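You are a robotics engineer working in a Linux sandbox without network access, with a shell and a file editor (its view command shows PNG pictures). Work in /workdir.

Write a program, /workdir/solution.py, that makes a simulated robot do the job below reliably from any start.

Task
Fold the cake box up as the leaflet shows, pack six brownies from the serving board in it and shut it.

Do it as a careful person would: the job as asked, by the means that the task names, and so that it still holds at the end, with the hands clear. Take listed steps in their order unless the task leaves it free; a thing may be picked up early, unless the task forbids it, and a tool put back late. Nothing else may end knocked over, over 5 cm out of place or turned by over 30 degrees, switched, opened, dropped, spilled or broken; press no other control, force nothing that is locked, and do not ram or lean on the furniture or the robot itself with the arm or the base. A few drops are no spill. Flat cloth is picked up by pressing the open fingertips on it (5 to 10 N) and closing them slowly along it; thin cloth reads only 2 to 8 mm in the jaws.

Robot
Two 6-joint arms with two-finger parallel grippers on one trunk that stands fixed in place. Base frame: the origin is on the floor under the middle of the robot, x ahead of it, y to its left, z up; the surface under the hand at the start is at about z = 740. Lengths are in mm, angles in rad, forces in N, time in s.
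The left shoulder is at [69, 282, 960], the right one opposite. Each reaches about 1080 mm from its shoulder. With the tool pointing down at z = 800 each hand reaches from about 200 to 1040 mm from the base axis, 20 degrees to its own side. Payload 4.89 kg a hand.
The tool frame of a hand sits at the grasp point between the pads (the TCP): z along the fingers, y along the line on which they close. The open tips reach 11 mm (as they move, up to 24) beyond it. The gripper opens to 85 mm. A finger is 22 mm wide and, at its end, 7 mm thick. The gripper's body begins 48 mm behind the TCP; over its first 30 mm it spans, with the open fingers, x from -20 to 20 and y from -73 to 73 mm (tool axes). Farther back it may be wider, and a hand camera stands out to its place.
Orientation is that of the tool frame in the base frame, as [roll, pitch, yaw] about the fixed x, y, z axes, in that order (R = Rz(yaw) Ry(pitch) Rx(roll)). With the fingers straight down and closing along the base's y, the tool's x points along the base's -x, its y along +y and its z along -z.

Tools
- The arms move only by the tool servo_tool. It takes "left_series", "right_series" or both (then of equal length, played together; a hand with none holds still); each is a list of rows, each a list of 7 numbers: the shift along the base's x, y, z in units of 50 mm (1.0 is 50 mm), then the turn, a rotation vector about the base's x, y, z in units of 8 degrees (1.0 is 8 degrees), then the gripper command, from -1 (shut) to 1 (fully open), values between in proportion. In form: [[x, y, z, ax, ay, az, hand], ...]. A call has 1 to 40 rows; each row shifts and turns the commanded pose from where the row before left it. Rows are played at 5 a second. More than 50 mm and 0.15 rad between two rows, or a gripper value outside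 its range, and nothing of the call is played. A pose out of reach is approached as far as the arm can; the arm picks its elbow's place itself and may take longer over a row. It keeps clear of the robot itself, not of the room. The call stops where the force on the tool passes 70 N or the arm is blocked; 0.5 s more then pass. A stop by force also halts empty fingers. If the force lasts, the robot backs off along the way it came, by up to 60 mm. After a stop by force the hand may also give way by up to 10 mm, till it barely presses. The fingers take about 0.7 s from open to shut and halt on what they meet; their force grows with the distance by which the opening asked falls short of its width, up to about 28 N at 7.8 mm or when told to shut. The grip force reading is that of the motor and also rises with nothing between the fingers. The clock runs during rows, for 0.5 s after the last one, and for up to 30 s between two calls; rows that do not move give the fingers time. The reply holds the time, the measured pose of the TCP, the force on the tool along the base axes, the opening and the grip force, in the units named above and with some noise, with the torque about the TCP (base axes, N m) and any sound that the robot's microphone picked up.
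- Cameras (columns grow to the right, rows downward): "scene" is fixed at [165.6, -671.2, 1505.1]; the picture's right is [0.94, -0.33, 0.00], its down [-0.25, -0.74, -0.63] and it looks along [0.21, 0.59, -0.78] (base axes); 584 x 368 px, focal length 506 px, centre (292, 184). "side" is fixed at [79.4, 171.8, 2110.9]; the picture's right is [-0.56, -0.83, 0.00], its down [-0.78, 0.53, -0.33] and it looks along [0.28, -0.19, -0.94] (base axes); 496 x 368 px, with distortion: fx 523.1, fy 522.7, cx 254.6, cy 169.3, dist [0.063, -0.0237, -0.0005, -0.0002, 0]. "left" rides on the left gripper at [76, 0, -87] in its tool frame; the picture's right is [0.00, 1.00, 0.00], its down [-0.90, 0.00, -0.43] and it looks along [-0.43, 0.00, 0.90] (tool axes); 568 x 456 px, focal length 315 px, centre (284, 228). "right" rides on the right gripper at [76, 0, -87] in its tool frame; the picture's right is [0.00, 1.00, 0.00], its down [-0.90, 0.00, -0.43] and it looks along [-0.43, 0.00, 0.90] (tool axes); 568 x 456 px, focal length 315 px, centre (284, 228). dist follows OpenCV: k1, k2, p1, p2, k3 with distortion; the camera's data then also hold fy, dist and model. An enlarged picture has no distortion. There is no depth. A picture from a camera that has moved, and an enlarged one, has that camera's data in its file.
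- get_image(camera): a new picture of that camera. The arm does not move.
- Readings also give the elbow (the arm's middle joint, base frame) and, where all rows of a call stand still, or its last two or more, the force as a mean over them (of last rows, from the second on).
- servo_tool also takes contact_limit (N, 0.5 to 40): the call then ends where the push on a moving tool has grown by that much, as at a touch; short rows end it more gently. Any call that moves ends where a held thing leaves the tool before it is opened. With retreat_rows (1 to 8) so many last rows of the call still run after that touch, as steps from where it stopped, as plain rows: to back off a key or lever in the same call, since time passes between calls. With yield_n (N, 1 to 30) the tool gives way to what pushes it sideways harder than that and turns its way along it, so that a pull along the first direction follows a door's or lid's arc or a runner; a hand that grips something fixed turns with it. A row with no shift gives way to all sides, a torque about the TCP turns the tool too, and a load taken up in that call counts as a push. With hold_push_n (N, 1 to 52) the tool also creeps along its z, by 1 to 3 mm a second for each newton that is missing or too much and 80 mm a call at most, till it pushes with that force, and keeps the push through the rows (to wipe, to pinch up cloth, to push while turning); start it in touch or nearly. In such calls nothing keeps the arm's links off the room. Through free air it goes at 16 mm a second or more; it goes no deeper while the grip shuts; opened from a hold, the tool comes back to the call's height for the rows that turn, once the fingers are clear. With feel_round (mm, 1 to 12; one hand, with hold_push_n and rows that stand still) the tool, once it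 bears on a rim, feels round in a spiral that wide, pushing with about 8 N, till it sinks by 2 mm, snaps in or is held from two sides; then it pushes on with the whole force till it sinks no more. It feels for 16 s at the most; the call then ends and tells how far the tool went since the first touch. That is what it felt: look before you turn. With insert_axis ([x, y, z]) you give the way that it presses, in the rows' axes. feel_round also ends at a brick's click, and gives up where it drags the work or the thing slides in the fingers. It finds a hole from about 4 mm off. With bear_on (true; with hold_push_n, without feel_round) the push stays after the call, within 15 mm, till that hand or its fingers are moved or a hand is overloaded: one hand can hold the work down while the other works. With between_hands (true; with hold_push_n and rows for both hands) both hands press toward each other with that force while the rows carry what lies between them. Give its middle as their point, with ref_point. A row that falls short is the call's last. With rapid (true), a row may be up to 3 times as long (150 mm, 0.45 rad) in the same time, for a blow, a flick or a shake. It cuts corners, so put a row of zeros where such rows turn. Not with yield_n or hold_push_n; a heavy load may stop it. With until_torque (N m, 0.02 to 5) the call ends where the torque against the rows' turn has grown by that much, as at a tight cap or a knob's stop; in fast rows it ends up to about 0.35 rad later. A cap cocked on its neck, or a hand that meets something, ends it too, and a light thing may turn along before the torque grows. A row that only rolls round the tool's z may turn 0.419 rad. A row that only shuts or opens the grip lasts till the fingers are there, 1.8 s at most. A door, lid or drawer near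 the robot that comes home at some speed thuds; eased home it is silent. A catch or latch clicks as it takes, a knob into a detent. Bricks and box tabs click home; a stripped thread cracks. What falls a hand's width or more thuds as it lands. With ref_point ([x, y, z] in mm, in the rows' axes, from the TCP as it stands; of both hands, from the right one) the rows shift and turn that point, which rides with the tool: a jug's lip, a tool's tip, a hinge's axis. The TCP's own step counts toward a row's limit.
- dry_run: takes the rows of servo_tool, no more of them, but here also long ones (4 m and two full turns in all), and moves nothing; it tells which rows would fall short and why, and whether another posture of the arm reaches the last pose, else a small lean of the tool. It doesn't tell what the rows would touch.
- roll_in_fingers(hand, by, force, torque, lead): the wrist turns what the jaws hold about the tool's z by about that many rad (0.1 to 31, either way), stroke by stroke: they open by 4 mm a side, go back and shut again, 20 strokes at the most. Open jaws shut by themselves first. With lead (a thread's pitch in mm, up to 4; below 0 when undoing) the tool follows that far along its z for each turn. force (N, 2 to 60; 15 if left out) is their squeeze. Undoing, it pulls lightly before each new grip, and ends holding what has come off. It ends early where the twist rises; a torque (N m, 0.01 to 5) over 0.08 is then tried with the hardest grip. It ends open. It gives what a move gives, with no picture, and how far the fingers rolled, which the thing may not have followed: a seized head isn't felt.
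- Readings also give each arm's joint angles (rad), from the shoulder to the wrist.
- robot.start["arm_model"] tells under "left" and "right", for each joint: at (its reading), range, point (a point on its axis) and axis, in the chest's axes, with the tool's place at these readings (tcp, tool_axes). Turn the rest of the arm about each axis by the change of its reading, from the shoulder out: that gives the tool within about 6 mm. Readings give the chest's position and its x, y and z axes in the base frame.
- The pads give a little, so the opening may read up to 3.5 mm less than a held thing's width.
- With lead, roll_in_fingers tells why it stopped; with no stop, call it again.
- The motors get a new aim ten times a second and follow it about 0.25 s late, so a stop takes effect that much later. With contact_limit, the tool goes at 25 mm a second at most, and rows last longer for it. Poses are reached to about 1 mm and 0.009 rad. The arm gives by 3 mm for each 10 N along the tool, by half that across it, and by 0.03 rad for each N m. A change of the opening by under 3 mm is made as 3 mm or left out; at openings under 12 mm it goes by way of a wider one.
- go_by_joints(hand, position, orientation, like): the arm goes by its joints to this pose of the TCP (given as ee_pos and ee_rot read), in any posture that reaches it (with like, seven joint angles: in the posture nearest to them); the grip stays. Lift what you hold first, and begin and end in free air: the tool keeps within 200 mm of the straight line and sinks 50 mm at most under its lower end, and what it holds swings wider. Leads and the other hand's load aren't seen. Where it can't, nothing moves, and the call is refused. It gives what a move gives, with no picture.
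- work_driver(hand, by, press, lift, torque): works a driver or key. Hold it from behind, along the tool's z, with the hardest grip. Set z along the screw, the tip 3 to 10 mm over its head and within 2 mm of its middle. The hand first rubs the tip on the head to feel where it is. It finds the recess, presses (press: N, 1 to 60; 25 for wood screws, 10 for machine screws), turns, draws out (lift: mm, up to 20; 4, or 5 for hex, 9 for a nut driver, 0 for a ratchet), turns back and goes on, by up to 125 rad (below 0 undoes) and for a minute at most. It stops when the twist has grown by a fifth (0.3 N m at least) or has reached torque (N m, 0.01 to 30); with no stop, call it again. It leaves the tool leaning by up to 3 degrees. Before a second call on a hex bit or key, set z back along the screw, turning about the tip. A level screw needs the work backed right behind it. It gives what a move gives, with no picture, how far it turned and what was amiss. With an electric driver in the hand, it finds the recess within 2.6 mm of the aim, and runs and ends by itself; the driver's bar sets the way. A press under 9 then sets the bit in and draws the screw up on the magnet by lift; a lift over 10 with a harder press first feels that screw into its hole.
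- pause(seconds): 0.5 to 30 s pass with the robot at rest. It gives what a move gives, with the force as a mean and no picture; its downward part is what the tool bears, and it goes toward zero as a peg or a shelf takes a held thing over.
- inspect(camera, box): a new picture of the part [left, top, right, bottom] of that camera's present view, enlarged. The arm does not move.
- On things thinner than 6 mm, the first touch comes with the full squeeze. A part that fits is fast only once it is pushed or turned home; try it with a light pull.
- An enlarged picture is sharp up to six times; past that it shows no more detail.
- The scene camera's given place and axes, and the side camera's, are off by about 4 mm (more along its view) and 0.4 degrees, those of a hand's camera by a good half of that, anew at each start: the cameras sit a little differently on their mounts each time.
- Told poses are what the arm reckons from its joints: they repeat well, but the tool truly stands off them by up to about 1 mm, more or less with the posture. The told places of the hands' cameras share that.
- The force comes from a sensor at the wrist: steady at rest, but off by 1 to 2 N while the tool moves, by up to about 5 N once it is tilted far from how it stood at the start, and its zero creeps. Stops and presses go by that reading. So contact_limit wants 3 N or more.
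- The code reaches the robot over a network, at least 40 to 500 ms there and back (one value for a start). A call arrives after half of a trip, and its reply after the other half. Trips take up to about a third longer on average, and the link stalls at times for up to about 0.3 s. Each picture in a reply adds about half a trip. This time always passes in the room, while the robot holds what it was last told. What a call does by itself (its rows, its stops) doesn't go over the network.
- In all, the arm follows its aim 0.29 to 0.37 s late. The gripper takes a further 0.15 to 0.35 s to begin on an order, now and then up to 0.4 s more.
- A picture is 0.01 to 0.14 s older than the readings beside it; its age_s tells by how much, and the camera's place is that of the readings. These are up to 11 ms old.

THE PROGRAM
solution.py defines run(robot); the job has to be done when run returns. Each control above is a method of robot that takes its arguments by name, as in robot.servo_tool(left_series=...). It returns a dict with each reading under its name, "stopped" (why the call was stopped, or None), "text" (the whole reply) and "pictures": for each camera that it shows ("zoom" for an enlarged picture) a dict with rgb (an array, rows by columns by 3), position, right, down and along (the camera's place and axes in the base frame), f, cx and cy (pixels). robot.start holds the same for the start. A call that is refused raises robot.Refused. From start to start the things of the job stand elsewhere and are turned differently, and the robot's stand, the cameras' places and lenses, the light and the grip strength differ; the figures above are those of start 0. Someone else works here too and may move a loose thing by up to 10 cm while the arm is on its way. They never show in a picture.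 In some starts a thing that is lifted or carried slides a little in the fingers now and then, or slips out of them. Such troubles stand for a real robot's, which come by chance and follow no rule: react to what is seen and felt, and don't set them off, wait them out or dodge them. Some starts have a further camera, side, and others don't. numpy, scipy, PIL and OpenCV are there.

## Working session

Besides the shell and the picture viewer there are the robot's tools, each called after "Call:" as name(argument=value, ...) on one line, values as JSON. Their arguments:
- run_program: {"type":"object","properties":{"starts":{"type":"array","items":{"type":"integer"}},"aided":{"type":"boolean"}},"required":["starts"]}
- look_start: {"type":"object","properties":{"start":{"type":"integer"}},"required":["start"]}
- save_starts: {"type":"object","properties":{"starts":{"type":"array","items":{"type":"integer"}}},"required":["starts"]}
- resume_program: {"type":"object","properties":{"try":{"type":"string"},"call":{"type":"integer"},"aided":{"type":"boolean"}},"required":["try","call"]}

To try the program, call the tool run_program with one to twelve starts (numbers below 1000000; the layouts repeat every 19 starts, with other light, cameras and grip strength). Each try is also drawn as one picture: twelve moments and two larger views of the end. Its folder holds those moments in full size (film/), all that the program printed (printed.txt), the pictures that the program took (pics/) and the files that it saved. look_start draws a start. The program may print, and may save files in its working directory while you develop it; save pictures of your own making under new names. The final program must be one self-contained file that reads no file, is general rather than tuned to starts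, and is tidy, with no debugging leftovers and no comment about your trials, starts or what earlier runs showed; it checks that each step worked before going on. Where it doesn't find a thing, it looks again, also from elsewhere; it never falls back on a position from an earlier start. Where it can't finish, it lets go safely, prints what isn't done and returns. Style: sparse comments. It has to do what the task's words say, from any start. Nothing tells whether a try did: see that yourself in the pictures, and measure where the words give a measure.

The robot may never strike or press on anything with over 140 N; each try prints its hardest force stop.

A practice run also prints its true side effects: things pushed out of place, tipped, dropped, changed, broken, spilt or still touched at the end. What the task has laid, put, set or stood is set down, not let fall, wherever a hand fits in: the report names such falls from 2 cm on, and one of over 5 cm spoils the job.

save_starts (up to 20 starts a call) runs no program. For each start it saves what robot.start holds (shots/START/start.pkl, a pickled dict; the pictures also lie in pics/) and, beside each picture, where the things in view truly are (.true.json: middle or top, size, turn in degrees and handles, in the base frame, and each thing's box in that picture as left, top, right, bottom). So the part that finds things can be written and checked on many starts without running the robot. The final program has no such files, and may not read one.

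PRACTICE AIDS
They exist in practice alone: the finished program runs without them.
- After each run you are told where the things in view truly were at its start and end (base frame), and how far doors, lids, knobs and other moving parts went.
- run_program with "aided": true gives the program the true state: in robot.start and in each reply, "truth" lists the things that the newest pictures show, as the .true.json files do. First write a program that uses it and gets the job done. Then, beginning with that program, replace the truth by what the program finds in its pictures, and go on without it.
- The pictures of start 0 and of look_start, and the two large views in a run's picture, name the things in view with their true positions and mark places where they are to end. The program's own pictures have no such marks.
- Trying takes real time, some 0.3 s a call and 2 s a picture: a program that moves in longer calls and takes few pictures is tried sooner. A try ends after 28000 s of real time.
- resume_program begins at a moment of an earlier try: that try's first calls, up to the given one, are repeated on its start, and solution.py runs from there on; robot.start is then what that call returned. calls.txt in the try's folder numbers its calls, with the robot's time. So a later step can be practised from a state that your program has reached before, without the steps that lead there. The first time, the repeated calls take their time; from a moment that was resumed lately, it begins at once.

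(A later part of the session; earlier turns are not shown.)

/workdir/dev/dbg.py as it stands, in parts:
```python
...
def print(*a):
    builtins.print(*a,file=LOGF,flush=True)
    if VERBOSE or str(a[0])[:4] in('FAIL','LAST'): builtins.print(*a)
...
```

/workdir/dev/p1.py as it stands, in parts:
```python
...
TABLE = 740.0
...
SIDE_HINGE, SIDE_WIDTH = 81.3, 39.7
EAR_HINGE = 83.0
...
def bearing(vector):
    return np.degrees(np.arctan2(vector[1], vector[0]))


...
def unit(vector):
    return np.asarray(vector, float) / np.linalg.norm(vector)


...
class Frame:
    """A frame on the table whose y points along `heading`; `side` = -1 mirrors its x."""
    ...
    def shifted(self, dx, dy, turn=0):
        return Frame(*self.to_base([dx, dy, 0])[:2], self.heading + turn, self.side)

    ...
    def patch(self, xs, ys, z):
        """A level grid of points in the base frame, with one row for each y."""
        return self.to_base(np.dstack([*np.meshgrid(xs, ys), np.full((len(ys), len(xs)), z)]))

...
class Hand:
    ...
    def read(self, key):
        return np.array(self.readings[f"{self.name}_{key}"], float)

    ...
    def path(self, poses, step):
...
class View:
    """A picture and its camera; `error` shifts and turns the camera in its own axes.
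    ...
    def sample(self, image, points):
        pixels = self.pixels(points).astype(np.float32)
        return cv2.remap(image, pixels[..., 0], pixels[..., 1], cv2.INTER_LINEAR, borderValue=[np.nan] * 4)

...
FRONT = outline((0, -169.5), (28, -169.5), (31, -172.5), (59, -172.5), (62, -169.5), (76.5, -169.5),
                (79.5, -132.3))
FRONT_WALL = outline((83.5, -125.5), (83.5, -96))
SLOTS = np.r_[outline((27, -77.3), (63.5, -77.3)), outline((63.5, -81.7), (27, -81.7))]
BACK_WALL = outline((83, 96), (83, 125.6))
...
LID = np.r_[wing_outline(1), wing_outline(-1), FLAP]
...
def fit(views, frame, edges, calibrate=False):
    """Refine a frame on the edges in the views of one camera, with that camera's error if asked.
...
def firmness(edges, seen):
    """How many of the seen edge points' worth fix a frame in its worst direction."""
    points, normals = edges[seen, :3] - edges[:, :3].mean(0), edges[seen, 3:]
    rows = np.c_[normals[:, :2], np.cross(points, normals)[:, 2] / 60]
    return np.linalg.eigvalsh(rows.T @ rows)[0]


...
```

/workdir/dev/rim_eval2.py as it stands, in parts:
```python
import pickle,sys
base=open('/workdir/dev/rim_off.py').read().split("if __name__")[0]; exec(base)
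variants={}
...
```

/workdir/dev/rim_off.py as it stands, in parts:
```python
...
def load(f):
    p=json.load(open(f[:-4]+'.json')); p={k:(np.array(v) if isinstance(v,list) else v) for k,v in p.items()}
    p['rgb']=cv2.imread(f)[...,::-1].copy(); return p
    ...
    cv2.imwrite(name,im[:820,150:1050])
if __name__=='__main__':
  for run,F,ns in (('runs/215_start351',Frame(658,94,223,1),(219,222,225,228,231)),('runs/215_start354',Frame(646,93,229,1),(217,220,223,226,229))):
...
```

View /tmp/m.png

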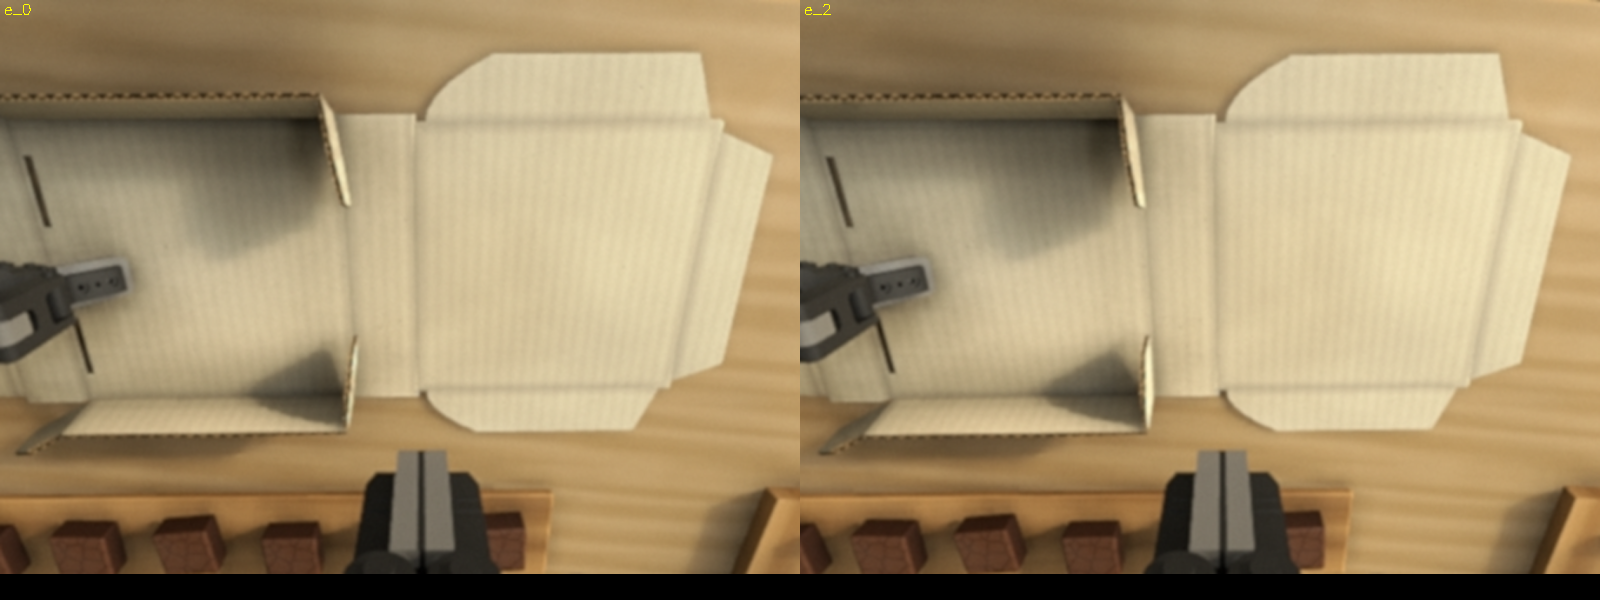

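```bash
cd /workdir && cat > dev/ear_set.py <<'E'
exec(open('/workdir/dev/rim_off.py').read().split("if __name__")[0])
import pickle
out=[]
for run in sorted(sum((glob.glob('runs/%s_start*'%k) for k in sys.argv[2:]),[])):
    rows=[]
    for cam in ('left','right'):
        hues=[]
        for f in sorted(glob.glob(run+'/pics/*_%s.png'%cam))[1:]:
            n=int(os.path.basename(f)[:3])
            if n>215: break
            p=load(f); old=hues; v=View(p,np.zeros(6),hues); hues=v.wood_hues
            if n<100: continue
            near=-unit(np.r_[p['along'][:2],0]); best=(0,)
            for side in (1,-1):
                rear=(cam=='right')==(side>0)
                y,edges=(130,np.r_[LID,BACK_WALL]) if rear else (-70,np.r_[FRONT,SLOTS,FRONT_WALL])
                heading=bearing(near)+90*side
                t=(TABLE-p['position'][2])/p['along'][2]; hit=p['position']+t*p['along']
                F=Frame(0,0,heading,side); F=Frame(*(hit-F.axes@[-83,y,0])[:2],heading,side)
                fr,_,seen=fit([v],F,edges)
                if firmness(edges,seen)>max(10,best[0]): best=(firmness(edges,seen),fr,rear)
            if best[0]: rows.append((n,f,[float(h) for h in old],(*best[1].origin[:2],best[1].heading,best[1].side),1 if best[2] else -1))
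    out.append((run,sorted(rows)))
pickle.dump(out,open(sys.argv[1],'wb'))
E
(OMP_NUM_THREADS=1 timeout 560 python dev/ear_set.py /tmp/ear_a.pk 134 150 174 175 216 & OMP_NUM_THREADS=1 timeout 560 python dev/ear_set.py /tmp/ear_b.pk 183 189 190 215 135; wait)
cat > dev/ear_eval.py <<'E'
exec(open('/workdir/dev/rim_off.py').read().split("if __name__")[0])
import pickle
def score(v,box,s,end):
    ears = [box.shifted(s * SIDE_HINGE, end * EAR_HINGE, turn * s * end * box.side) for turn in (-15, -9, -3, 3)]
    lines = np.vstack([ear.patch(-s * np.arange(6, 37), np.arange(-6, 7), 40) for ear in ears])
    light = np.log(v.sample(v.rgb, lines).sum(2))
    return np.median(np.abs(light[:, 6:] + light[:, :-6] - 2 * light[:, 3:-3]), 1).max()
if __name__=='__main__':
  P,N=[],[]
  for run,rows in sum((pickle.load(open(f,'rb')) for f in ('/tmp/ear_a.pk','/tmp/ear_b.pk')),[]):
    for end in (1,-1):
        rs=[r for r in rows if r[4]==end]
        if end==-1: rs=[r for r in rs if r[0]>max([q[0] for q in rows if q[4]==1],default=999)]
        if len(rs)<2: continue
        for r,L in ((rs[-1],P),(rs[-2],N)):
            v=View(load(r[1]),np.zeros(6),r[2])
            for s in (1,-1): L.append((round(float(score(v,Frame(*r[3]),s,end)),2),r[1][5:].replace('/pics',''),s,end,r))
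  pickle.dump((P,N),open('/tmp/ear_pn.p','wb'))
  print(len(P),len(N)); print([p[:4] for p in sorted(P)[:12]]); print([p[:4] for p in sorted(N)[::-1][:14]])
  print(np.percentile([p[0] for p in P],[1,5,25,50])*100,np.percentile([p[0] for p in N],[50,75,90,95])*100)
E
python dev/ear_eval.py
```

```text
414 414
[(0.15, '216_start362/167_left.png', 1, 1), (0.19, '216_start362/167_left.png', -1, 1), (0.22, '175_start320/131_left.png', -1, 1), (0.22, '190_start348/155_left.png', -1, -1), (0.25, '189_start5080/130_left.png', 1, 1), (0.25, '216_start366/163_left.png', -1, -1), (0.27, '134_start206/130_left.png', 1, 1), (0.27, '189_start5080/130_left.png', -1, 1), (0.28, '175_start320/131_left.png', 1, 1), (0.28, '183_start338/132_right.png', -1, 1), (0.28, '215_start352/137_left.png', -1, 1), (0.29, '150_start308/167_left.png', -1, -1)]
[(2.08, '183_start330/155_right.png', 1, -1), (1.26, '189_start5042/168_right.png', 1, -1), (0.66, '135_start216/168_right.png', 1, -1), (0.64, '189_start333/157_right.png', 1, -1), (0.48, '215_start356/165_left.png', 1, -1), (0.48, '150_start303/140_left.png', 1, -1), (0.45, '183_start336/140_left.png', 1, -1), (0.42, '189_start5039/168_left.png', 1, -1), (0.41, '174_start315/161_left.png', 1, -1), (0.27, '189_start5067/154_left.png', 1, -1), (0.23, '215_start356/165_left.png', -1, -1), (0.23, '189_start5070/140_right.png', 1, -1), (0.23, '189_start5039/168_left.png', -1, -1), (0.23, '135_start215/152_left.png', 1, -1)]
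[25.  34.  57.2 83. ] [ 7. 10. 14. 19.]
```

```bash
cd /workdir && wc -l solution.py dev/p1.py dev/p2.py && cmp solution.py dev/sol_216.py && ls runs | tail -15
```

```text
  1359 solution.py
   576 dev/p1.py
   783 dev/p2.py
  2718 total
215_start359
215_start360
215_start361
216_start362
216_start363
216_start364
216_start365
216_start366
216_start367
216_start368
216_start369
216_start370
216_start371
216_start372
216_start373
```

```bash
cd /workdir && cat dev/p2.py | head -520
```

```text
# ---------------------------------------------------------------- the job


class FrontPlane:
    """Poses of the hand by points (u, z), where u is measured out from the front wall's hinge."""

    def __init__(self, box, x=0):
        self.frame = box.shifted(x, FRONT_HINGE)

    def pose(self, u, z, lean=0, opening=0):
        return self.frame.pose([0, -u, z], opening, lean)

    def at_crease(self, wall, lean, off, opening=0):
        """The fingertips `off` short of the crease atop the wall, which stands at the angle `wall`."""
        return self.pose(*polar(WALL, wall) + (0, CARD / 2) + polar(off, 90 + lean), lean, opening)

    def astride(self, inner, outer):
        return self.frame.jaws(*((-u, z) for u, z in (inner, outer)))

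    def from_outside(self, outer, opening=84, slant=130):
        return self.astride(outer + polar(opening, slant), outer)

    def from_inside(self, lean, opening):
        """The outer finger leaning over the top of the upright wall."""
        outer = (0, 41) + polar(26, lean - 90)
        return self.astride(outer - polar(opening, lean), outer)


class LidPlane:
    """Poses of the hand by points (y, z) in the plane in which the lid swings; at 180 it is shut."""

    def __init__(self, box):
        self.box = box

    @staticmethod
    def point(angle, along, off):
        return (BACK_HINGE, CARD / 2 + WALL) + polar(along, angle) + polar(off, angle - 90)

    def finger(self, tip, opening=0, lean=35):
        """One fingertip's inner corner at `tip`, the other on the side to which the hand leans."""
        return self.box.pose([0, *tip + np.sign(lean) * polar(opening / 2, -lean)], opening, lean)

    def on_lid(self, angle, along, off, opening=0, lean=35):
        return self.finger(self.point(angle, along, off), opening, lean)

    def behind(self, angle, y):
        """One finger on the lid, the other behind the back wall, where it keeps the box in place."""
        return self.box.jaws(self.point(angle, 60, CARD / 2), (y, 25))

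    def on_corner(self, gap, flap, down=26, squeeze=0, off=0):
        """One finger on the lid, which stands `gap` open, the other `down` the flap, bent by `flap`."""
        angle = 180 - gap
        on_flap = (self.point(angle, LID_LENGTH, off) + polar(down, angle + flap)
                   + polar(CARD / 2 - squeeze, angle + flap - 90))
        return self.box.jaws(self.point(angle, LID_LENGTH - 30, off + CARD / 2), on_flap)


class Job:
    """`front` is the hand at the box's front end, `rear` the one at its lid."""

    SPOTS = [(x, y) for y in (-29, 31) for x in (46, 0, -46)]

    def __init__(self, robot):
        self.robot, readings = robot, dict(robot.start)
        self.hands = [Hand(robot, name, readings) for name in ("left", "right")]
        self.hands[0].other, self.hands[1].other = self.hands[::-1]
        self.front = self.rear = self.box = self.board = None
        self.headroom, self.grips = 70, []

    # Looking

    def scene(self):
        return View(self.robot.get_image(camera="scene")["pictures"]["scene"])

    def rest_pose(self, hand):
        """High up and near the hand's shoulder, swung out from the box."""
        shoulder = hand.arm.points[0]
        heading = bearing(self.box.origin - shoulder) + 35 * np.sign(shoulder[1])
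        return self.box.pose([*self.box.from_base(shoulder + [*polar(400, heading), 0])[:2], 300])

    def step_aside(self, hand):
        hand.travel(self.rest_pose(hand), self.headroom)

    def look(self, hand, y, x=-5, height=210, turn=0):
        """A view of a place from above, or aslant where the arm is too short for that."""
        toward = unit([*self.box.from_base(hand.arm.points[0])[:2] - (x, y), 0])
        camera = [*polar(1, turn), 0]
        poses = [self.box.pose([x, y, height] + toward * height * sin(lean), 0, lean, toward, camera)
                 for lean in (0, 8, 16, 24, 32)]
        hand.travel(max(poses, key=lambda pose: hand.ease([pose])), self.headroom)
        return hand.view()

    def locate(self, hand, edges, y=None):
        """Find the box anew by some of its edges, from over y or the hand's own end. Returns the view."""
        if y is None:
            y = -70 if hand is self.front else 130
        for x, height in ((-5, 210), (-5, 210), (-45, 280), (35, 280), (-5, 210)):
            view = self.look(hand, y, x, height)
            frame, _, seen = fit([view], self.box, edges)
            if firmness(edges, seen) >= 8:
                self.box = frame
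                return view
            frame = search([view, self.scene()], edges, self.box, 130, range(-45, 46, 3))[1]
            frame, _, seen = fit([view], lid_behind(view, frame) if edges is RIM else frame, edges)
            if firmness(edges, seen) >= 8:
                self.box = frame
        raise Stuck("the box is not to be seen")

    def lies_flat(self, view, edges):
        return find_edges(view, self.box, edges, 2)[0].mean() > 0.4

    def survey(self):
        ahead = Frame(600, 0, 90)
        for x, turn in ((-170, 0), (-110, 40), (-110, -40)):
            for hand, y in zip(self.hands, (190, -190)):
                hand.travel(ahead.pose([x, y, 370], camera=[*polar(-1, turn), 0]), 300)
            views = [self.scene()] + [hand.view() for hand in self.hands]
            matches = (search(some, BLANK, ahead, 420, range(0, 360, 3)) for some in (views, views[1:]))
            score, blank = max(matches, key=lambda match: match[0])
            brownies = [found.origin for view in views for found in find_brownies(view)
                        if np.linalg.norm(found.origin - blank.origin) < 500]
            if score > 0.45 and len(brownies) > 2:
                break
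        else:
            raise Stuck("the blank and the brownies are not to be seen")
        side = -np.sign(blank.from_base(np.median(brownies, 0))[0])
        self.box = Frame(*blank.origin[:2], blank.heading, side)
        self.front, self.rear = self.hands if side > 0 else self.hands[::-1]

        views = []
        for hand in self.hands:
            hand.travel(self.rest_pose(hand), 300)
        for hand, y in ((self.rear, 110), (self.front, 30)):
            self.step_aside(hand.other)
            views += self.calibrate(hand, y)
        self.find_board(views)

    def calibrate(self, hand, y):
        """Find how the hand's camera really sits, from views of the blank with the wrist turned."""
        for _ in range(3):
            views = [self.locate(hand, BLANK, y)]
            views += [self.look(hand, y, turn=turn) for turn in (45, -45)]
            frame, error, _ = fit(views, self.box, BLANK, calibrate=True)
            if sum(firmness(BLANK, find_edges(view, frame, BLANK, 2)[0]) >= 8 for view in views) >= 2:
                self.box, hand.camera_error = frame, error
                return views
        raise Stuck("the views of the blank do not agree")

    def find_board(self, views):
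        """The frame of the row of brownies."""
        places = []
        for extra in (None, (-90, -60), (-90, 80), (-20, 0)):
            if extra:
                views = [self.look(self.front, extra[1], extra[0], 280)]
            for view in views:
                for found in find_brownies(view):
                    if all(np.linalg.norm(found.origin - place) > 30 for place in places):
                        places.append(found.origin)
            lines = [Frame(*a[:2], bearing(b - a)) for a in places for b in places if a is not b]
            rows = [[place for place in places if abs(line.from_base(place)[0]) < 15] for line in lines]
            row = max(rows, key=len, default=[])
            if len(row) >= 6:
                break
        if len(row) < 4:
            raise Stuck("the serving board is not to be seen")
        middle = np.mean(row, 0)
        turn = wrap(bearing(np.linalg.svd(row - middle)[2][0]) - self.box.heading, 180)
        self.board = Frame(*middle[:2], self.box.heading + turn, self.box.side)

    # Holding and bending

    def holding(self, x, y, toward, lean=33, level=CARD):
        """The closed fingers on the card, leaning out of the other hand's way."""
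        return self.box.pose([x, y, level], 0, lean, toward, np.cross(toward, UP) * np.sign(toward[1]))

    def hold(self, hand, pose, force):
        hand.travel(raised(pose, 55))
        if hand.move(raised(pose, 9), step=5, contact_limit=5) or not hand.touch(raised(pose, -6)):
            hand.let_go()
            return False
        hand.press(force)
        return True

    def hold_and_locate(self, hand, edges, hold, force, look_at=None):
        """Pin the box down, then have the other hand see where it lies."""
        for _ in range(3):
            self.step_aside(hand.other)
            pose = self.holding(*hold)
            held = self.hold(hand, pose, force)
            self.locate(hand.other, edges, look_at)
            if held and np.linalg.norm(tip_of(self.holding(*hold)) - tip_of(pose)) < 12:
                return
            hand.let_go()
        raise Stuck("the box could not be held down")

    def beside(self, hinge, out, camera=NEAR, level=0):
        """Poses by (r, z) that put the narrow side of the closed fingers at r out from a hinge."""
        return lambda r, z: self.box.pose(hinge + out * (r + FINGER) + UP * (z + level), camera=camera)

    def camera_side(self, hand, *places):
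        """The side, front or back, on which the camera suits the arm better with the hand turned across."""
        return max((BACK, -BACK),
                   key=lambda camera: hand.ease([self.box.pose(place, camera=camera) for place in places]))

    def feel_table(self, hand, hinge, out, camera, clear):
        """As `beside`, with the table's level felt at r = `clear`.

        Where the table ends, or a tightly bent arm would chatter on it, it is felt through the card.
        """
        at = self.beside(hinge, out, camera)
        cramped = np.linalg.norm((at(clear, 0)[0] - hand.arm.points[0])[:2]) < 330
        for r, cover in [(0, CARD)] if cramped else [(clear, 0), (0, CARD)]:
            hand.travel(at(r, cover + 5))
            hand.touch(at(r, cover - 4))
            level = hand.tip()[2] - TABLE - cover
            if level > -1:
                break
        hand.move(at(r, 12), at(clear, 12), at(clear, 3), step=10)
        return self.beside(hinge, out, camera, level)

    def fold_panel(self, hand, hinge, out, width, tail, times=1, camera=NEAR):
        """Raise a flat panel by friction on its edge, then bend it on through the points of `tail`."""
        at = self.feel_table(hand, hinge, out, camera, width + 6)
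        idle = hand.force()
        # The first stroke slips off, but leaves the edge high enough for the second.
        hand.move(at(width + 6, 0.3), at(width, 0.3), at(width - 10, 0),
                  *(at(width * cos(a) - 11, width * sin(a)) for a in (6, 12, 18, 24)),
                  at(width + 6, 0.45 * width), at(width + 6, 0.6), step=3.5)
        hand.move(at(width + 1, 0.5), at(width - 7, 0), *self.arc(at, width, range(12, 61, 6)),
                  at(0, 0.68 * width), step=3)
        risen = (hand.force() - idle) @ self.box.axes @ out > 2
        for _ in range(times if risen else 0):
            hand.move(*(at(*point) for point in tail), step=4, rest=2)
            hand.move(*(at(*point) for point in tail[::-1]), at(14, 0.7 * width), step=8)
        hand.move(at(25, 0.75 * width), at(25, 70), step=10)
        return risen

    @staticmethod
    def arc(at, width, angles):
        return [at(width * cos(a) - 7 * min(1, (90 - a) / 50), width * (sin(a) - 0.1) - 1.5) for a in angles]

    # The steps

    def fold_side(self, s):
        edges = np.r_[FRONT, SLOTS, LID, BACK_WALL, side_outline(-1)]

        def roles(end):
            """The working hand, the middle of the hinge for it, and the place and lean of the other hand."""
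            return (self.rear if end > 0 else self.front, NEAR * SIDE_HINGE * s + BACK * 15 * end,
                    (-42 * s, -30 * end, -BACK * 0.9 * end - NEAR * 0.3 * s))

        def ease(hand, hinge, hold):
            at = self.beside(hinge, NEAR * s)
            poses = [at(SIDE_WIDTH + 6, 70), at(SIDE_WIDTH + 6, 0), at(-28, 10)]
            return hand.ease(poses, self.holding(*hold))

        hand, hinge, hold = max(map(roles, (-1, 1)), key=lambda plan: ease(*plan))
        self.hold_and_locate(hand.other, edges, hold, 50)
        for _ in range(4):
            risen = self.fold_panel(hand, hinge, NEAR * s, SIDE_WIDTH,
                                    [(-10, 27), (-21, 26), (-27, 19), (-28, 10)], 4)
            view = self.locate(hand, edges)
            if risen and not self.lies_flat(view, side_outline(s)):
                hand.other.let_go()
                return
        raise Stuck("a side did not come up")

    def work_place(self):
        """A place beside the board, with room for a finger between, where both arms work at ease."""
        front, rear = self.front, self.rear

        def ease(box):
            at_front = [*(box.pose([x, -105, z]) for x, z in ((135, 70), (135, 10), (-135, 10))),
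                        FrontPlane(box).from_outside((60, 8))]
            at_lid = [box.pose([-135, 105, 70]), box.pose([0, 335, 0]),
                      *(box.pose([0, 312, z], 0, 35) for z in (40, 150))]
            return min(0.55, front.ease(at_front, self.rest_pose(rear)),
                       rear.ease(at_lid, self.rest_pose(front)))

        reach = (-10, -190) if self.box.side > 0 else (0, -50)
        return max((self.board.shifted(BOARD_WIDTH / 2 + 36 + SIDE_HINGE + SIDE_WIDTH, y)
                    for y in np.linspace(*reach, 10)), key=ease)

    def slide_blank(self):
        """Take the blank by its raised side and draw it to the work place."""
        goal, grip = self.work_place(), [SIDE_HINGE, 0, 16]
        edges = np.r_[FRONT, SLOTS, LID, side_outline(-1)]

        def ease(hand, camera):
            poses = [frame.pose(grip, camera=camera) for frame in (self.box, goal)]
            return hand.ease(poses, self.rest_pose(hand.other))

        hand, camera = max(product(self.hands, (-BACK, BACK)), key=lambda plan: ease(*plan))
        self.step_aside(hand.other)
        for _ in range(4):
            self.locate(hand, edges, 30)
            turn, shift = wrap(goal.heading - self.box.heading), goal.origin - self.box.origin
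            if abs(turn) < 2 and np.linalg.norm(shift) < 6:
                return
            frames = [self.box]
            for k in np.linspace(0, 1, 9):
                frame = Frame(*(self.box.origin + k * shift)[:2], self.box.heading + k * turn, goal.side)
                gap = self.board.from_base(frame.to_base(BLANK[:, :3]))[:, 0].min() - BOARD_WIDTH / 2
                origin = frame.origin + self.board.axes[:, 0] * max(0, 15 - gap)
                frames.append(Frame(*origin[:2], frame.heading, goal.side))
            hand.travel(self.box.pose([SIDE_HINGE + 3, 0, 60], 40, camera=camera))
            astride = self.box.pose(np.add(grip, NEAR * 3), 40, camera=camera)
            if not hand.move(astride, step=5, contact_limit=5):
                hand.move(self.box.pose(grip, camera=camera), step=1, rest=4)
                hand.move(*(frame.pose(grip, camera=camera) for frame in frames), step=8, rest=2)
                hand.move(hand.offset(0, 24), rest=3)
                self.box = goal
            hand.move(hand.offset(UP * 50), step=15)
        raise Stuck("the blank could not be drawn clear of the board")

    def fold_sides(self):
        self.fold_side(1)
        self.slide_blank()
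        self.fold_side(-1)

    def fold_ear(self, hand, s, end):
        """Sweep a finger round the ear's hinge, rising so that the ear's tip does not drag on the floor."""
        way = [(135, 92, 12), (125, 104, 12)]
        for a in (*range(-10, 160, 20), 160):
            along, across = polar(28, a + 90), polar(1, a)
            way.append((*EAR_HINGE + along + (1.5 + np.abs(across) @ [FINGER, 8]) * across,
                        np.interp(a, (30, 110), (12, 18))))
        way = [self.box.pose([s * x, end * y, z]) for x, y, z in way]
        hand.travel(way[0])
        if not hand.move(*way, step=6, contact_limit=10):
            hand.move(*way[:-6:-1], step=10)
        hand.move(hand.offset(self.box.axes @ [0, 4 * end, 52]), step=10)
        if end < 0:
            # The ear has drawn its side outward; the side has to stand upright for the front wall.
            at = self.beside(NEAR * SIDE_HINGE * s - BACK * 50, NEAR * s)
            hand.travel(at(24, 27))
            hand.move(at(-2, 27), at(15, 27), at(15, 70), step=6)

    def ear_is_in(self, view, s, end):
        """The ear's fluted top edge shows along the end of the tray."""
        ears = [self.box.shifted(s * SIDE_HINGE, end * EAR_HINGE, turn * s * end * self.box.side)
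                for turn in (-15, -9, -3, 3)]
        lines = np.vstack([ear.patch(-s * np.arange(6, 37), np.arange(-6, 7), 40) for ear in ears])
        light = np.log(view.sample(view.rgb, lines).sum(2))
        return np.median(np.abs(light[:, 6:] + light[:, :-6] - 2 * light[:, 3:-3]), 1).max() > 0.22

    def fold_ears(self):
        for hand, end, edges, wall, y, force in ((self.rear, 1, LID, BACK_WALL, -45, 25),
                                                 (self.front, -1, np.r_[FRONT, SLOTS], FRONT_WALL, 50, 40)):
            self.hold_and_locate(hand.other, edges, (0, y, -BACK * end), force)
            out = (-end, end)
            for _ in range(3):
                for s in out:
                    self.fold_ear(hand, s, end)
                view = self.locate(hand, np.r_[edges, wall])
                out = [s for s in out if not self.ear_is_in(view, s, end)]
                if not out:
                    break
            else:
                raise Stuck("an ear did not turn in")
            if hand is self.rear:
                self.front.let_go()

    def lift_front_edge(self, inward):
        """Stroke the inner wall's edge upward, till it stays high enough for a finger to pass under it.

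        The finger spirals in by `inward` mm a degree, to keep its bite on the edge.
        """
        hand = self.front
        camera = self.camera_side(hand, [0, -190, 0], [0, -150, 30])
        at = self.feel_table(hand, BACK * FRONT_HINGE, -BACK, camera, 90)
        hand.move(at(90, 0.3), *(at(*polar(76 - inward * a, a)) for a in range(0, 41, 5)),
                  at(92, 48), at(90, 1), step=4)
        hand.move(at(83, 1), at(80, 4), at(76, 14), at(70, 24), at(66, 28), step=4, rest=1)
        hand.move(at(90, 26), at(95, 70), step=8)

    def crease_front(self):
        """Bend the crease at the wall's top far over, with the jaws as a splint on the crease next to it."""
        hand = self.front
        for inward in (0.15, 0.3, 0.35, 0.4):
            self.lift_front_edge(inward)
            plane = max((FrontPlane(self.box, x) for x in (0, 40, -40)), key=lambda plane: min(
                0.6, hand.ease([plane.from_outside((88, 8)), plane.at_crease(3, 38, 4)])))
            hand.move(plane.from_outside((88, 50)), plane.from_outside((88, 8)), rest=2)
            under = map(plane.from_outside, ((50, 8), (41, 12), (32, 15)))
            if not hand.move(*under, step=4, contact_limit=16):
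                hand.move(plane.from_outside((30, 21), 40), plane.from_outside((30, 25), 20),
                          step=1.5, rest=2)
                hand.move(plane.at_crease(40, -50, -1, 8), plane.at_crease(40, -50, -1), step=1, rest=4)
                if hand.read("gripper_width") > 1.5:
                    break
            hand.move(plane.from_outside((88, 25)), plane.from_outside((88, 50)), step=8)
        else:
            raise Stuck("the front wall did not come up")
        hand.move(*(plane.at_crease(40, lean, -1) for lean in range(-45, 1, 5)),
                  *(plane.at_crease(wall, 0, 0) for wall in (30, 20, 10, 3)), step=3)
        hand.move(*(plane.at_crease(3, lean, lean / 10) for lean in range(2, 39, 4)), rest=2)
        hand.move(*(plane.at_crease(wall, 32 - wall / 4, 5) for wall in range(10, 61, 10)),
                  plane.at_crease(45, 10, 5), step=4)
        hand.move(hand.offset(0, 50), rest=3)
        hand.move(plane.pose(25, 100, 0, 64), step=15)

    def seat_tabs(self, plane):
        """Closing aslant lifts the tabs over the floor; a light grip then draws them into their slots."""
        hand = self.front
        for opening in (25, 20, 15, 10, 15):
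            hand.move(plane.from_inside(19, opening), step=1, rest=3)
            if hand.read("gripper_width") > 33:
                # The inner wall is wedged edgewise between the fingers.
                hand.move(hand.offset(0, 60), rest=3)
                return
        hand.move(hand.offset(hand.aim[1][:, 2] * 7), step=1, rest=3)
        hand.move(plane.pose(-3.5, 19, 0, 30), step=1, rest=3)

    def roll_front(self):
        """One finger raises the front wall, the other rolls the inner wall over till its tabs click in."""
        hand, plane = self.front, FrontPlane(self.box)
        self.crease_front()
        hand.clicks = 0
        for _ in range(3):
            hand.move(plane.from_outside((85, 60), 84, 145), rest=3)
            hand.move(*map(plane.from_outside, ((48, 9), (30, 11), (18, 19), (1, 27))),
                      plane.from_outside((0, 33), 84, 124), step=5, rest=2)
            # The second finger passes over the inner wall's edge and bears on its face.
            hand.move(plane.from_outside((0, 33), 42, 124), step=3, rest=3)
            for *inner, z in ((-22, 55, 31), (-24, 44, 27), (-25, 33, 22), (-25, 22, 19), (-19, 19, 19)):
                hand.move(plane.astride(inner, (0, z)), step=3, rest=3)
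            self.seat_tabs(plane)
            hand.move(plane.pose(-3.5, 70, 0, hand.aim[2]), step=15)
            hand.move(plane.pose(-5, 70), rest=4)
            hand.move(plane.pose(-5, 30), step=3, contact_limit=20)
            hand.move(plane.pose(-5, 90), step=15)
            if hand.clicks >= 2:
                self.rear.let_go()
                return
        raise Stuck("the tabs did not click into their slots")

    def fold_back_wall(self):
        """Hold the back wall down and tip the tray up against it."""
        hand = self.front
        self.hold_and_locate(self.rear, RIM, (0, 110, BACK), 30)

        def place(angle, gap=-4):
            y, z = (BACK_HINGE, 1.5) + polar(174.6 + gap, 180 - angle) + polar(24, 90 - angle)
            return [0, y - FINGER, z]

        camera = self.camera_side(hand, *map(place, (0, 45, 90)))

        def at(*where):
            return self.box.pose(place(*where), camera=camera)

        hand.travel(at(0, 12))
        idle = hand.force()
        hand.move(*map(at, range(0, 91, 5)), step=8)
        bent = np.linalg.norm(hand.force() - idle) > 2
        hand.move(*map(at, range(80, 39, -10)), at(40, 25), step=8)
        hand.move(self.box.pose([0, -60, 220], camera=camera))
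        self.rear.let_go(step=2)
        self.rear.move(self.rear.offset(UP * 10), step=2)
        self.rear.move(self.rear.offset(self.box.axes @ [0, 60, 120]), step=15)
        self.headroom = 170
        if not bent:
            raise Stuck("the back wall was not folded")

    def fold_lid(self):
        """Press the lid back on the table, which tips the tray up, and fold its wings and flap."""
        front, rear = self.front, self.rear

        def on_lid(angle):
            return self.box.pose([0, *(BACK_HINGE, 7) + polar(78, angle)], 0, 33, -BACK)

        self.step_aside(rear)
        front.move(self.box.pose([0, 100, 160], 0, 33, -BACK), on_lid(50))
        front.move(*map(on_lid, (35, 25, 15, 5)), step=5)
        if not front.touch(front.offset(UP * -17)):
            raise Stuck("the lid could not be held down")
        front.press(50)
        wing = [(-8, 21), (-17, 20), (-23, 15), (-26, 9), (-28, -1)]
        panels = [(wing_outline(s), NEAR * WING_HINGE * s + BACK * 220, NEAR * s, WING_WIDTH, wing)
                  for s in (-1, 1)]
        panels.append((FLAP, BACK * FLAP_HINGE, BACK, FLAP_WIDTH, [(-4, 20)]))
        self.locate(rear, LID, 290)
        for done, (edges, hinge, out, width, tail) in enumerate(panels):
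            camera = self.camera_side(rear, hinge + out * 50, hinge) if edges is FLAP else NEAR
            for _ in range(4):
                if self.fold_panel(rear, hinge, out, width, tail, 1, camera):
                    break
                self.locate(rear, np.vstack([panel[0] for panel in panels[done:]]), 290)
            else:
                raise Stuck("a wing or the flap did not come up")
        self.step_aside(rear)
        front.let_go(step=4)
        front.move(*map(on_lid, (25, 35, 45)), self.box.pose([0, 90, 130], 0, 33, -BACK), step=6)
        # The lid may outweigh the tray and leave it tipped up.
        front.move(self.box.pose([0, 40, 130]))
        front.move(self.box.pose([0, 40, CARD + 3]), step=5, contact_limit=4)
        front.move(self.box.pose([0, 40, 130]), step=20)

    def press_tabs_home(self):
        """Tipping the tray may have drawn the tabs up a little in their slots."""
        hand, top = self.front, [0, FRONT_HINGE + 12, WALL + CARD]
        for _ in range(3):
            self.locate(hand, RIM, 0)
            if self.hold(hand, self.box.pose(top, camera=self.camera_side(hand, top)), 30):
                hand.let_go()
                return
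        raise Stuck("the front wall's top was not to be felt")

    def floor(self, point):
        """The level of what lies under a point."""
        if (np.abs(self.box.from_base(point)[:2]) < SIDE_HINGE).all():
            return CARD
        on_board = (np.abs(self.board.from_base(point)[:2]) < (BOARD_WIDTH / 2, BOARD_LENGTH / 2)).all()
        return BOARD_HEIGHT if on_board else 0

    def no_room(self, place, brownies):
        """A wall or another brownie is where the open fingers would go."""
        fingers = place.patch((-FINGER, FINGER), np.r_[-42:-25:4, 26:43:4], 0)
```

```bash
cd /workdir && sed -n 520,790p dev/p2.py
```

```text
        fingers = place.patch((-FINGER, FINGER), np.r_[-42:-25:4, 26:43:4], 0)
        walls = np.abs(np.abs(self.box.from_base(fingers)[..., :2]).max(2) - SIDE_HINGE)
        return walls.min() < 4 or any(
            np.abs(other.from_base(fingers[1:-1])[..., :2]).max(2).min() < BROWNIE / 2 for other in brownies)

    def tries(self, place):
        """How often a brownie was gripped here by the same two faces, which may have given a little."""
        return sum(np.linalg.norm(place.origin - other.origin) < 20
                   and abs(wrap(place.heading - other.heading, 180)) < 45 for other in self.grips)

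    def plan_grip(self, brownie, others, goal):
        """The hand, its lean and the brownie's frame, turned so that the fingers close along its y."""
        def merit(hand, lean, turn):
            place = brownie.squared_to(self.box, turn)
            poses = [place.grip(90, 52, lean), place.grip(10, 52, lean)]
            if brownie.stands:
                # Its top faces away from the wall it fell off, and ends up if it faces the camera.
                cost = 5 * abs(place.axes[:, 1] @ brownie.axes[:, 0]) - 0.3 * self.open_side(place)
            else:
                poses.append(goal.grip(70, 46, lean))
                cost = abs(turn) / 100 + 2 * self.no_room(place, others) + 1.5 * self.tries(place)
            return hand.ease(poses, self.rest_pose(hand.other)) - lean / 100 - cost

        hand, lean, turn = max(product((self.front, self.rear), (0, 16), (0, 90, -90, 180)),
                               key=lambda plan: merit(*plan))
        return hand, lean, brownie.squared_to(self.box, turn)

    def open_side(self, place):
        """1 if the place's x points away from the nearest wall, else -1."""
        local = [self.box.from_base(place.to_base(NEAR * x))[:2] for x in (-1, 1)]
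        return 2 * np.abs(np.abs(local).max(1) - SIDE_HINGE).argmax() - 1

    def pick(self, hand, lean, place, brownie):
        """Grip the brownie. Returns the grip's place and its height, or None."""
        over = place.grip(90, 52, lean)
        inward = unit((hand.arm.points[0] - over[0]) * (1, 1, 0))
        hand.travel((over[0] + inward * 80 + UP * 80, *over[1:]), self.headroom)
        hand.move(over, rest=2)
        view = hand.view()
        seen = [other for other in find_brownies(view, self.floor)
                if other.stands == brownie.stands and np.linalg.norm(other.origin - brownie.origin) < 30]
        if seen:
            place, brownie = seen[0].squared_to(place), seen[0]
        elif not brownie.share_seen(view) > 0.9:
            return None
        if brownie.stands:
            place = place.shifted(4 * self.open_side(place), 0)
        depth, opening = brownie.size[2] - 17, BROWNIE - 1.5 - 0.6 * min(3, self.tries(place))
        z = brownie.level + depth
        self.grips.append(place)
        hand.move(place.grip(max(z + 30, 50), 52, lean))
        if hand.move(place.grip(z, 52, lean), step=4, contact_limit=4):
            if hand.tip()[2] > TABLE + BOARD_HEIGHT + 7:
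                hand.move(hand.offset(UP * 40))
                return None
            z = BOARD_HEIGHT + depth
        # Cake dents easily: close in small steps, to just under its width.
        hand.move(*(place.grip(z, opening + gap, lean) for gap in (9.6, 6.4, 3.2, 0)), rest=4)
        if hand.is_gripping():
            return place, z
        hand.release()
        return None

    def rim_in_place(self, view):
        """The front wall's top edge shows wherever the picture's border and the fingers allow."""
        in_view = view.sample(view.light, self.box.to_base([FRONT_RIM[:, :3]])) > view.wood_light - 1
        return find_edges(view, self.box, FRONT_RIM, 4)[0].sum() >= 0.4 * in_view.sum()

    def carry(self, hand, lean, place, z, spot):
        """Tells whether the held brownie got to its spot.

        It goes back if it slides so low that it would catch the wall, or if the spot is gone or blocked.
        """
        def set_down(place, z):
            hand.move(place.grip(z + 0.3, opening, lean), step=3, rest=2, contact_limit=4)
            return hand.tip()[2] < TABLE + z + 15

        opening, goal, seat = hand.aim[2], self.box.shifted(*spot), hand.overhang(hand.view())
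        way = [place, goal]
        if self.floor(place.origin) != CARD:
            # In over a side wall, clear of the lid and of the brownies packed before.
            way.insert(1, self.box.shifted(np.sign(self.box.from_base(place.origin)[0]) * 140, spot[1]))
        way = [frame.grip(53, opening, lean) for frame in way]
        for stop, pose in enumerate(way):
            hand.move(pose, step=20, rest=1)
            view = hand.view()
            slide = hand.overhang(view) - seat
            if not -8 < slide < 20 and not hand.is_gripping():
                return False
            if 4 < slide < 20:
                break
        arrived = pose is way[-1] and self.rim_in_place(view) and set_down(goal, CARD + 5)
        if not arrived:
            hand.move(*way[stop::-1], step=20, rest=1)
            set_down(place, z)
        hand.release()
        return arrived

    def lay_flat(self, hand, lean, place, vacant):
        """Set the held brownie on the board, turned so far that it settles on its broad face."""
        def way(turn):
            goal = Frame(*vacant.origin[:2], self.board.heading + turn, self.board.side)
            return [place.grip(69, opening, lean), goal.grip(69, opening, lean),
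                    *(goal.pose([0, 0, z], opening, lean - 55, NEAR) for z in (69, 20))]

        opening = hand.aim[2]
        *above, down = max(map(way, (90, -90)), key=hand.ease)
        hand.move(*above, step=20)
        hand.move(down, step=3, contact_limit=3)
        hand.release()

    def loose_brownies(self, view):
        """The brownies in a view that are neither packed nor among other people's things."""
        def loose(brownie):
            x, y, _ = self.board.from_base(brownie.origin)
            gap = np.linalg.norm(self.box.from_base(brownie.origin)[:2] - np.array(self.SPOTS), axis=1).min()
            return abs(y) < BOARD_LENGTH / 2 + 110 and x > -130 and (gap > 9 or brownie.stands)

        return list(filter(loose, find_brownies(view, self.floor)))

    def seek_brownies(self):
        middle = self.box.from_base(self.board.origin)[1]
        over_board = [(-135, middle + shift) for shift in (0, -150, 150)]
        for x, y in (*over_board, (30, -150), (130, 50), (30, 200)):
            hand = max((self.front, self.rear),
                       key=lambda hand: hand.ease([self.box.pose([x, y, 170])], self.rest_pose(hand.other)))
            self.step_aside(hand.other)
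            found = self.loose_brownies(self.look(hand, y, x))
            if found:
                return [brownie for brownie in found if brownie.level != CARD] or found
        raise Stuck("no more brownies are to be seen")

    def pack(self):
        hand, waiting, vacant, misses = self.front, [], self.board, 0
        for attempt in range(24):
            view = self.locate(hand, RIM, (0, -30, 30)[misses % 3])
            strays = [brownie for brownie in self.loose_brownies(view) if brownie.level == CARD][:1]
            free = [spot for spot in self.SPOTS if not self.filled(view, spot) or any(
                np.linalg.norm(self.box.from_base(stray.origin)[:2] - spot) < 30 for stray in strays)]
            if not free:
                return
            waiting = waiting or strays or self.seek_brownies()
            waiting.sort(key=lambda brownie: self.box.from_base(brownie.origin)[1])
            brownie = (strays or waiting)[0]
            waiting = [other for other in waiting if other is not brownie]
            if brownie.level == BOARD_HEIGHT:
                vacant = brownie
            hand, lean, place = self.plan_grip(brownie, waiting + find_brownies(view, self.floor),
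                                               self.box.shifted(*free[0]))
            self.step_aside(hand.other)
            misses = max(0, attempt + len(free) - len(self.SPOTS))
            held = self.pick(hand, lean, place, brownie)
            if held and brownie.stands:
                self.lay_flat(hand, lean, held[0], vacant)
            elif held and self.carry(hand, lean, *held, free[0]):
                continue
            waiting = []
        raise Stuck("not all brownies could be packed")

    def filled(self, view, spot):
        return Brownie(*self.box.to_base([*spot, 0])[:2], self.box.heading, CARD).share_seen(view) > 0.5

    def swing_lid(self):
        """The rear hand swings the lid over till it stands ajar, while the front hand holds the box."""
        front, rear = self.front, self.rear
        self.hold_and_locate(front, RIM, (0, -77, -BACK, 42, 46), 25, look_at=60)
        lid = LidPlane(self.box)
        rear.travel(lid.finger((312, 40)), self.headroom)
        rear.move(*(lid.finger(polar(185, a) + (BACK_HINGE + 8 * a / 90, CARD / 2))
                    for a in range(10, 91, 4)), step=12)
        rear.move(*(lid.on_lid(a, 190 - a / 2, 8) for a in range(94, 123, 4)), step=8)
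        rear.move(lid.on_lid(128, 120, 7, 20), lid.on_lid(134, 105, 6, 45), lid.on_lid(140, 88, 4, 70),
                  lid.on_lid(146, 72, 3, 82), lid.on_lid(149, 60, 2, 82), step=5)
        way_out = ((0, 0, 30), (0, -30, 38), (0, -60, 86))
        front.move(*(front.offset(self.box.axes @ shift) for shift in way_out), step=8)
        front.move(front.aim, rest=2)
        front.aim = (*front.measured(), 0)
        rear.move(lid.behind(156, 95), lid.behind(158, 87), step=3)

    def bend_flap(self, gap):
        """Tells whether the flap is bent in. It may evade the finger, or its edge may jam the jaws."""
        hand, lid = self.front, LidPlane(self.box)
        hand.move(lid.on_corner(22, 35, off=50), lid.on_corner(22, 35, off=10), rest=2)
        idle = hand.force()
        hand.move(lid.on_corner(gap + 2, 35), lid.on_corner(gap + 1, 50), step=3)
        for stage in ((gap, 65, 26, 1), (gap, 80, 26, 2), (gap - 1, 100, 22, 4)):
            hand.move(lid.on_corner(*stage), step=2, rest=2)
        push = (idle - hand.force()) @ self.box.axes[:, 1]
        if push > 1.5 and hand.read("gripper_width") < hand.aim[2] + 5:
            return True
        # Open wide, or the finger would hook the flap on its way up.
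        hand.move(hand.offset(0, 85), rest=4)
        hand.move(hand.offset(UP * 45), step=10)
        return False

    def press_lid(self):
        hand, lid = self.front, LidPlane(self.box)
        # The flap has to be well down inside the front wall before the finger lets it spring back.
        for stage in ((13, 103, 18, 5), (9, 103, 18, 5), (6.5, 97, 12, 5)):
            hand.move(lid.on_corner(*stage), step=2, rest=2)
        hand.move(lid.on_lid(176, 133, 1.5, 60, -5), step=1.5, rest=2)
        hand.move(lid.on_lid(180, 133, -0.5, 60, -5), step=2, rest=2)
        hand.move(hand.offset(UP * 42), step=4)
        hand.move(hand.offset(UP * 45), step=10)

    def lid_is_down(self):
        """From low in front, no brownie shows under the flap."""
        high, low = (self.box.pose([0, -140, z], 0, 42, -BACK) for z in (130, 70))
        self.front.move(high, low, rest=2)
        view = self.front.view()
        self.front.move(high)
        return not any(self.filled(view, spot) for spot in self.SPOTS)

    def shut(self):
        self.swing_lid()
        for gap in (19, 18, 17, 16, 15):
            if self.bend_flap(gap):
                self.press_lid()
                if self.lid_is_down():
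                    break
        self.rear.move(LidPlane(self.box).behind(158, 100), step=6)
        self.rear.move(self.rear.offset(UP * 80), step=6)
        self.step_aside(self.rear)
        if not self.is_shut():
            raise Stuck("the lid did not stay shut")

    def is_shut(self):
        """No brownie shows from above, and from behind the lid is seen to end short of the front wall."""
        view = self.look(self.front, 0)
        if any(self.filled(view, spot) for spot in self.SPOTS):
            return False
        self.step_aside(self.front)
        self.rear.travel(self.box.pose([-40, 150, 110], 0, 35), self.headroom)
        view = self.rear.view()
        self.step_aside(self.rear)
        lines = self.box.patch(np.arange(-70, 71, 4), np.arange(-92, -65), 43)
        profile = np.median(np.log(view.sample(view.rgb, lines)), 1)
        return np.abs(profile[3:] - profile[:-3]).max() > 0.18

    def steps(self):
        return [("finding the things", self.survey),
                ("folding the sides", self.fold_sides),
                ("folding the ears", self.fold_ears),
                ("rolling the front wall", self.roll_front),
                ("folding the back wall", self.fold_back_wall),
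                ("folding the lid's wings and flap", self.fold_lid),
                ("pressing the tabs home", self.press_tabs_home),
                ("packing the brownies", self.pack),
                ("shutting the box", self.shut)]


def run(robot):
    job = Job(robot)
    steps = job.steps()
    for done, (_, step) in enumerate(steps):
        try:
            step()
        except (Stuck, robot.Refused) as trouble:
            for hand in job.hands:
                with suppress(Stuck, robot.Refused):
                    hand.withdraw()
            print(f"Stopped, as {trouble}. Not done: {', '.join(name for name, _ in steps[done:])}.")
            return
    print("The box is folded, packed with six brownies and shut.")
```

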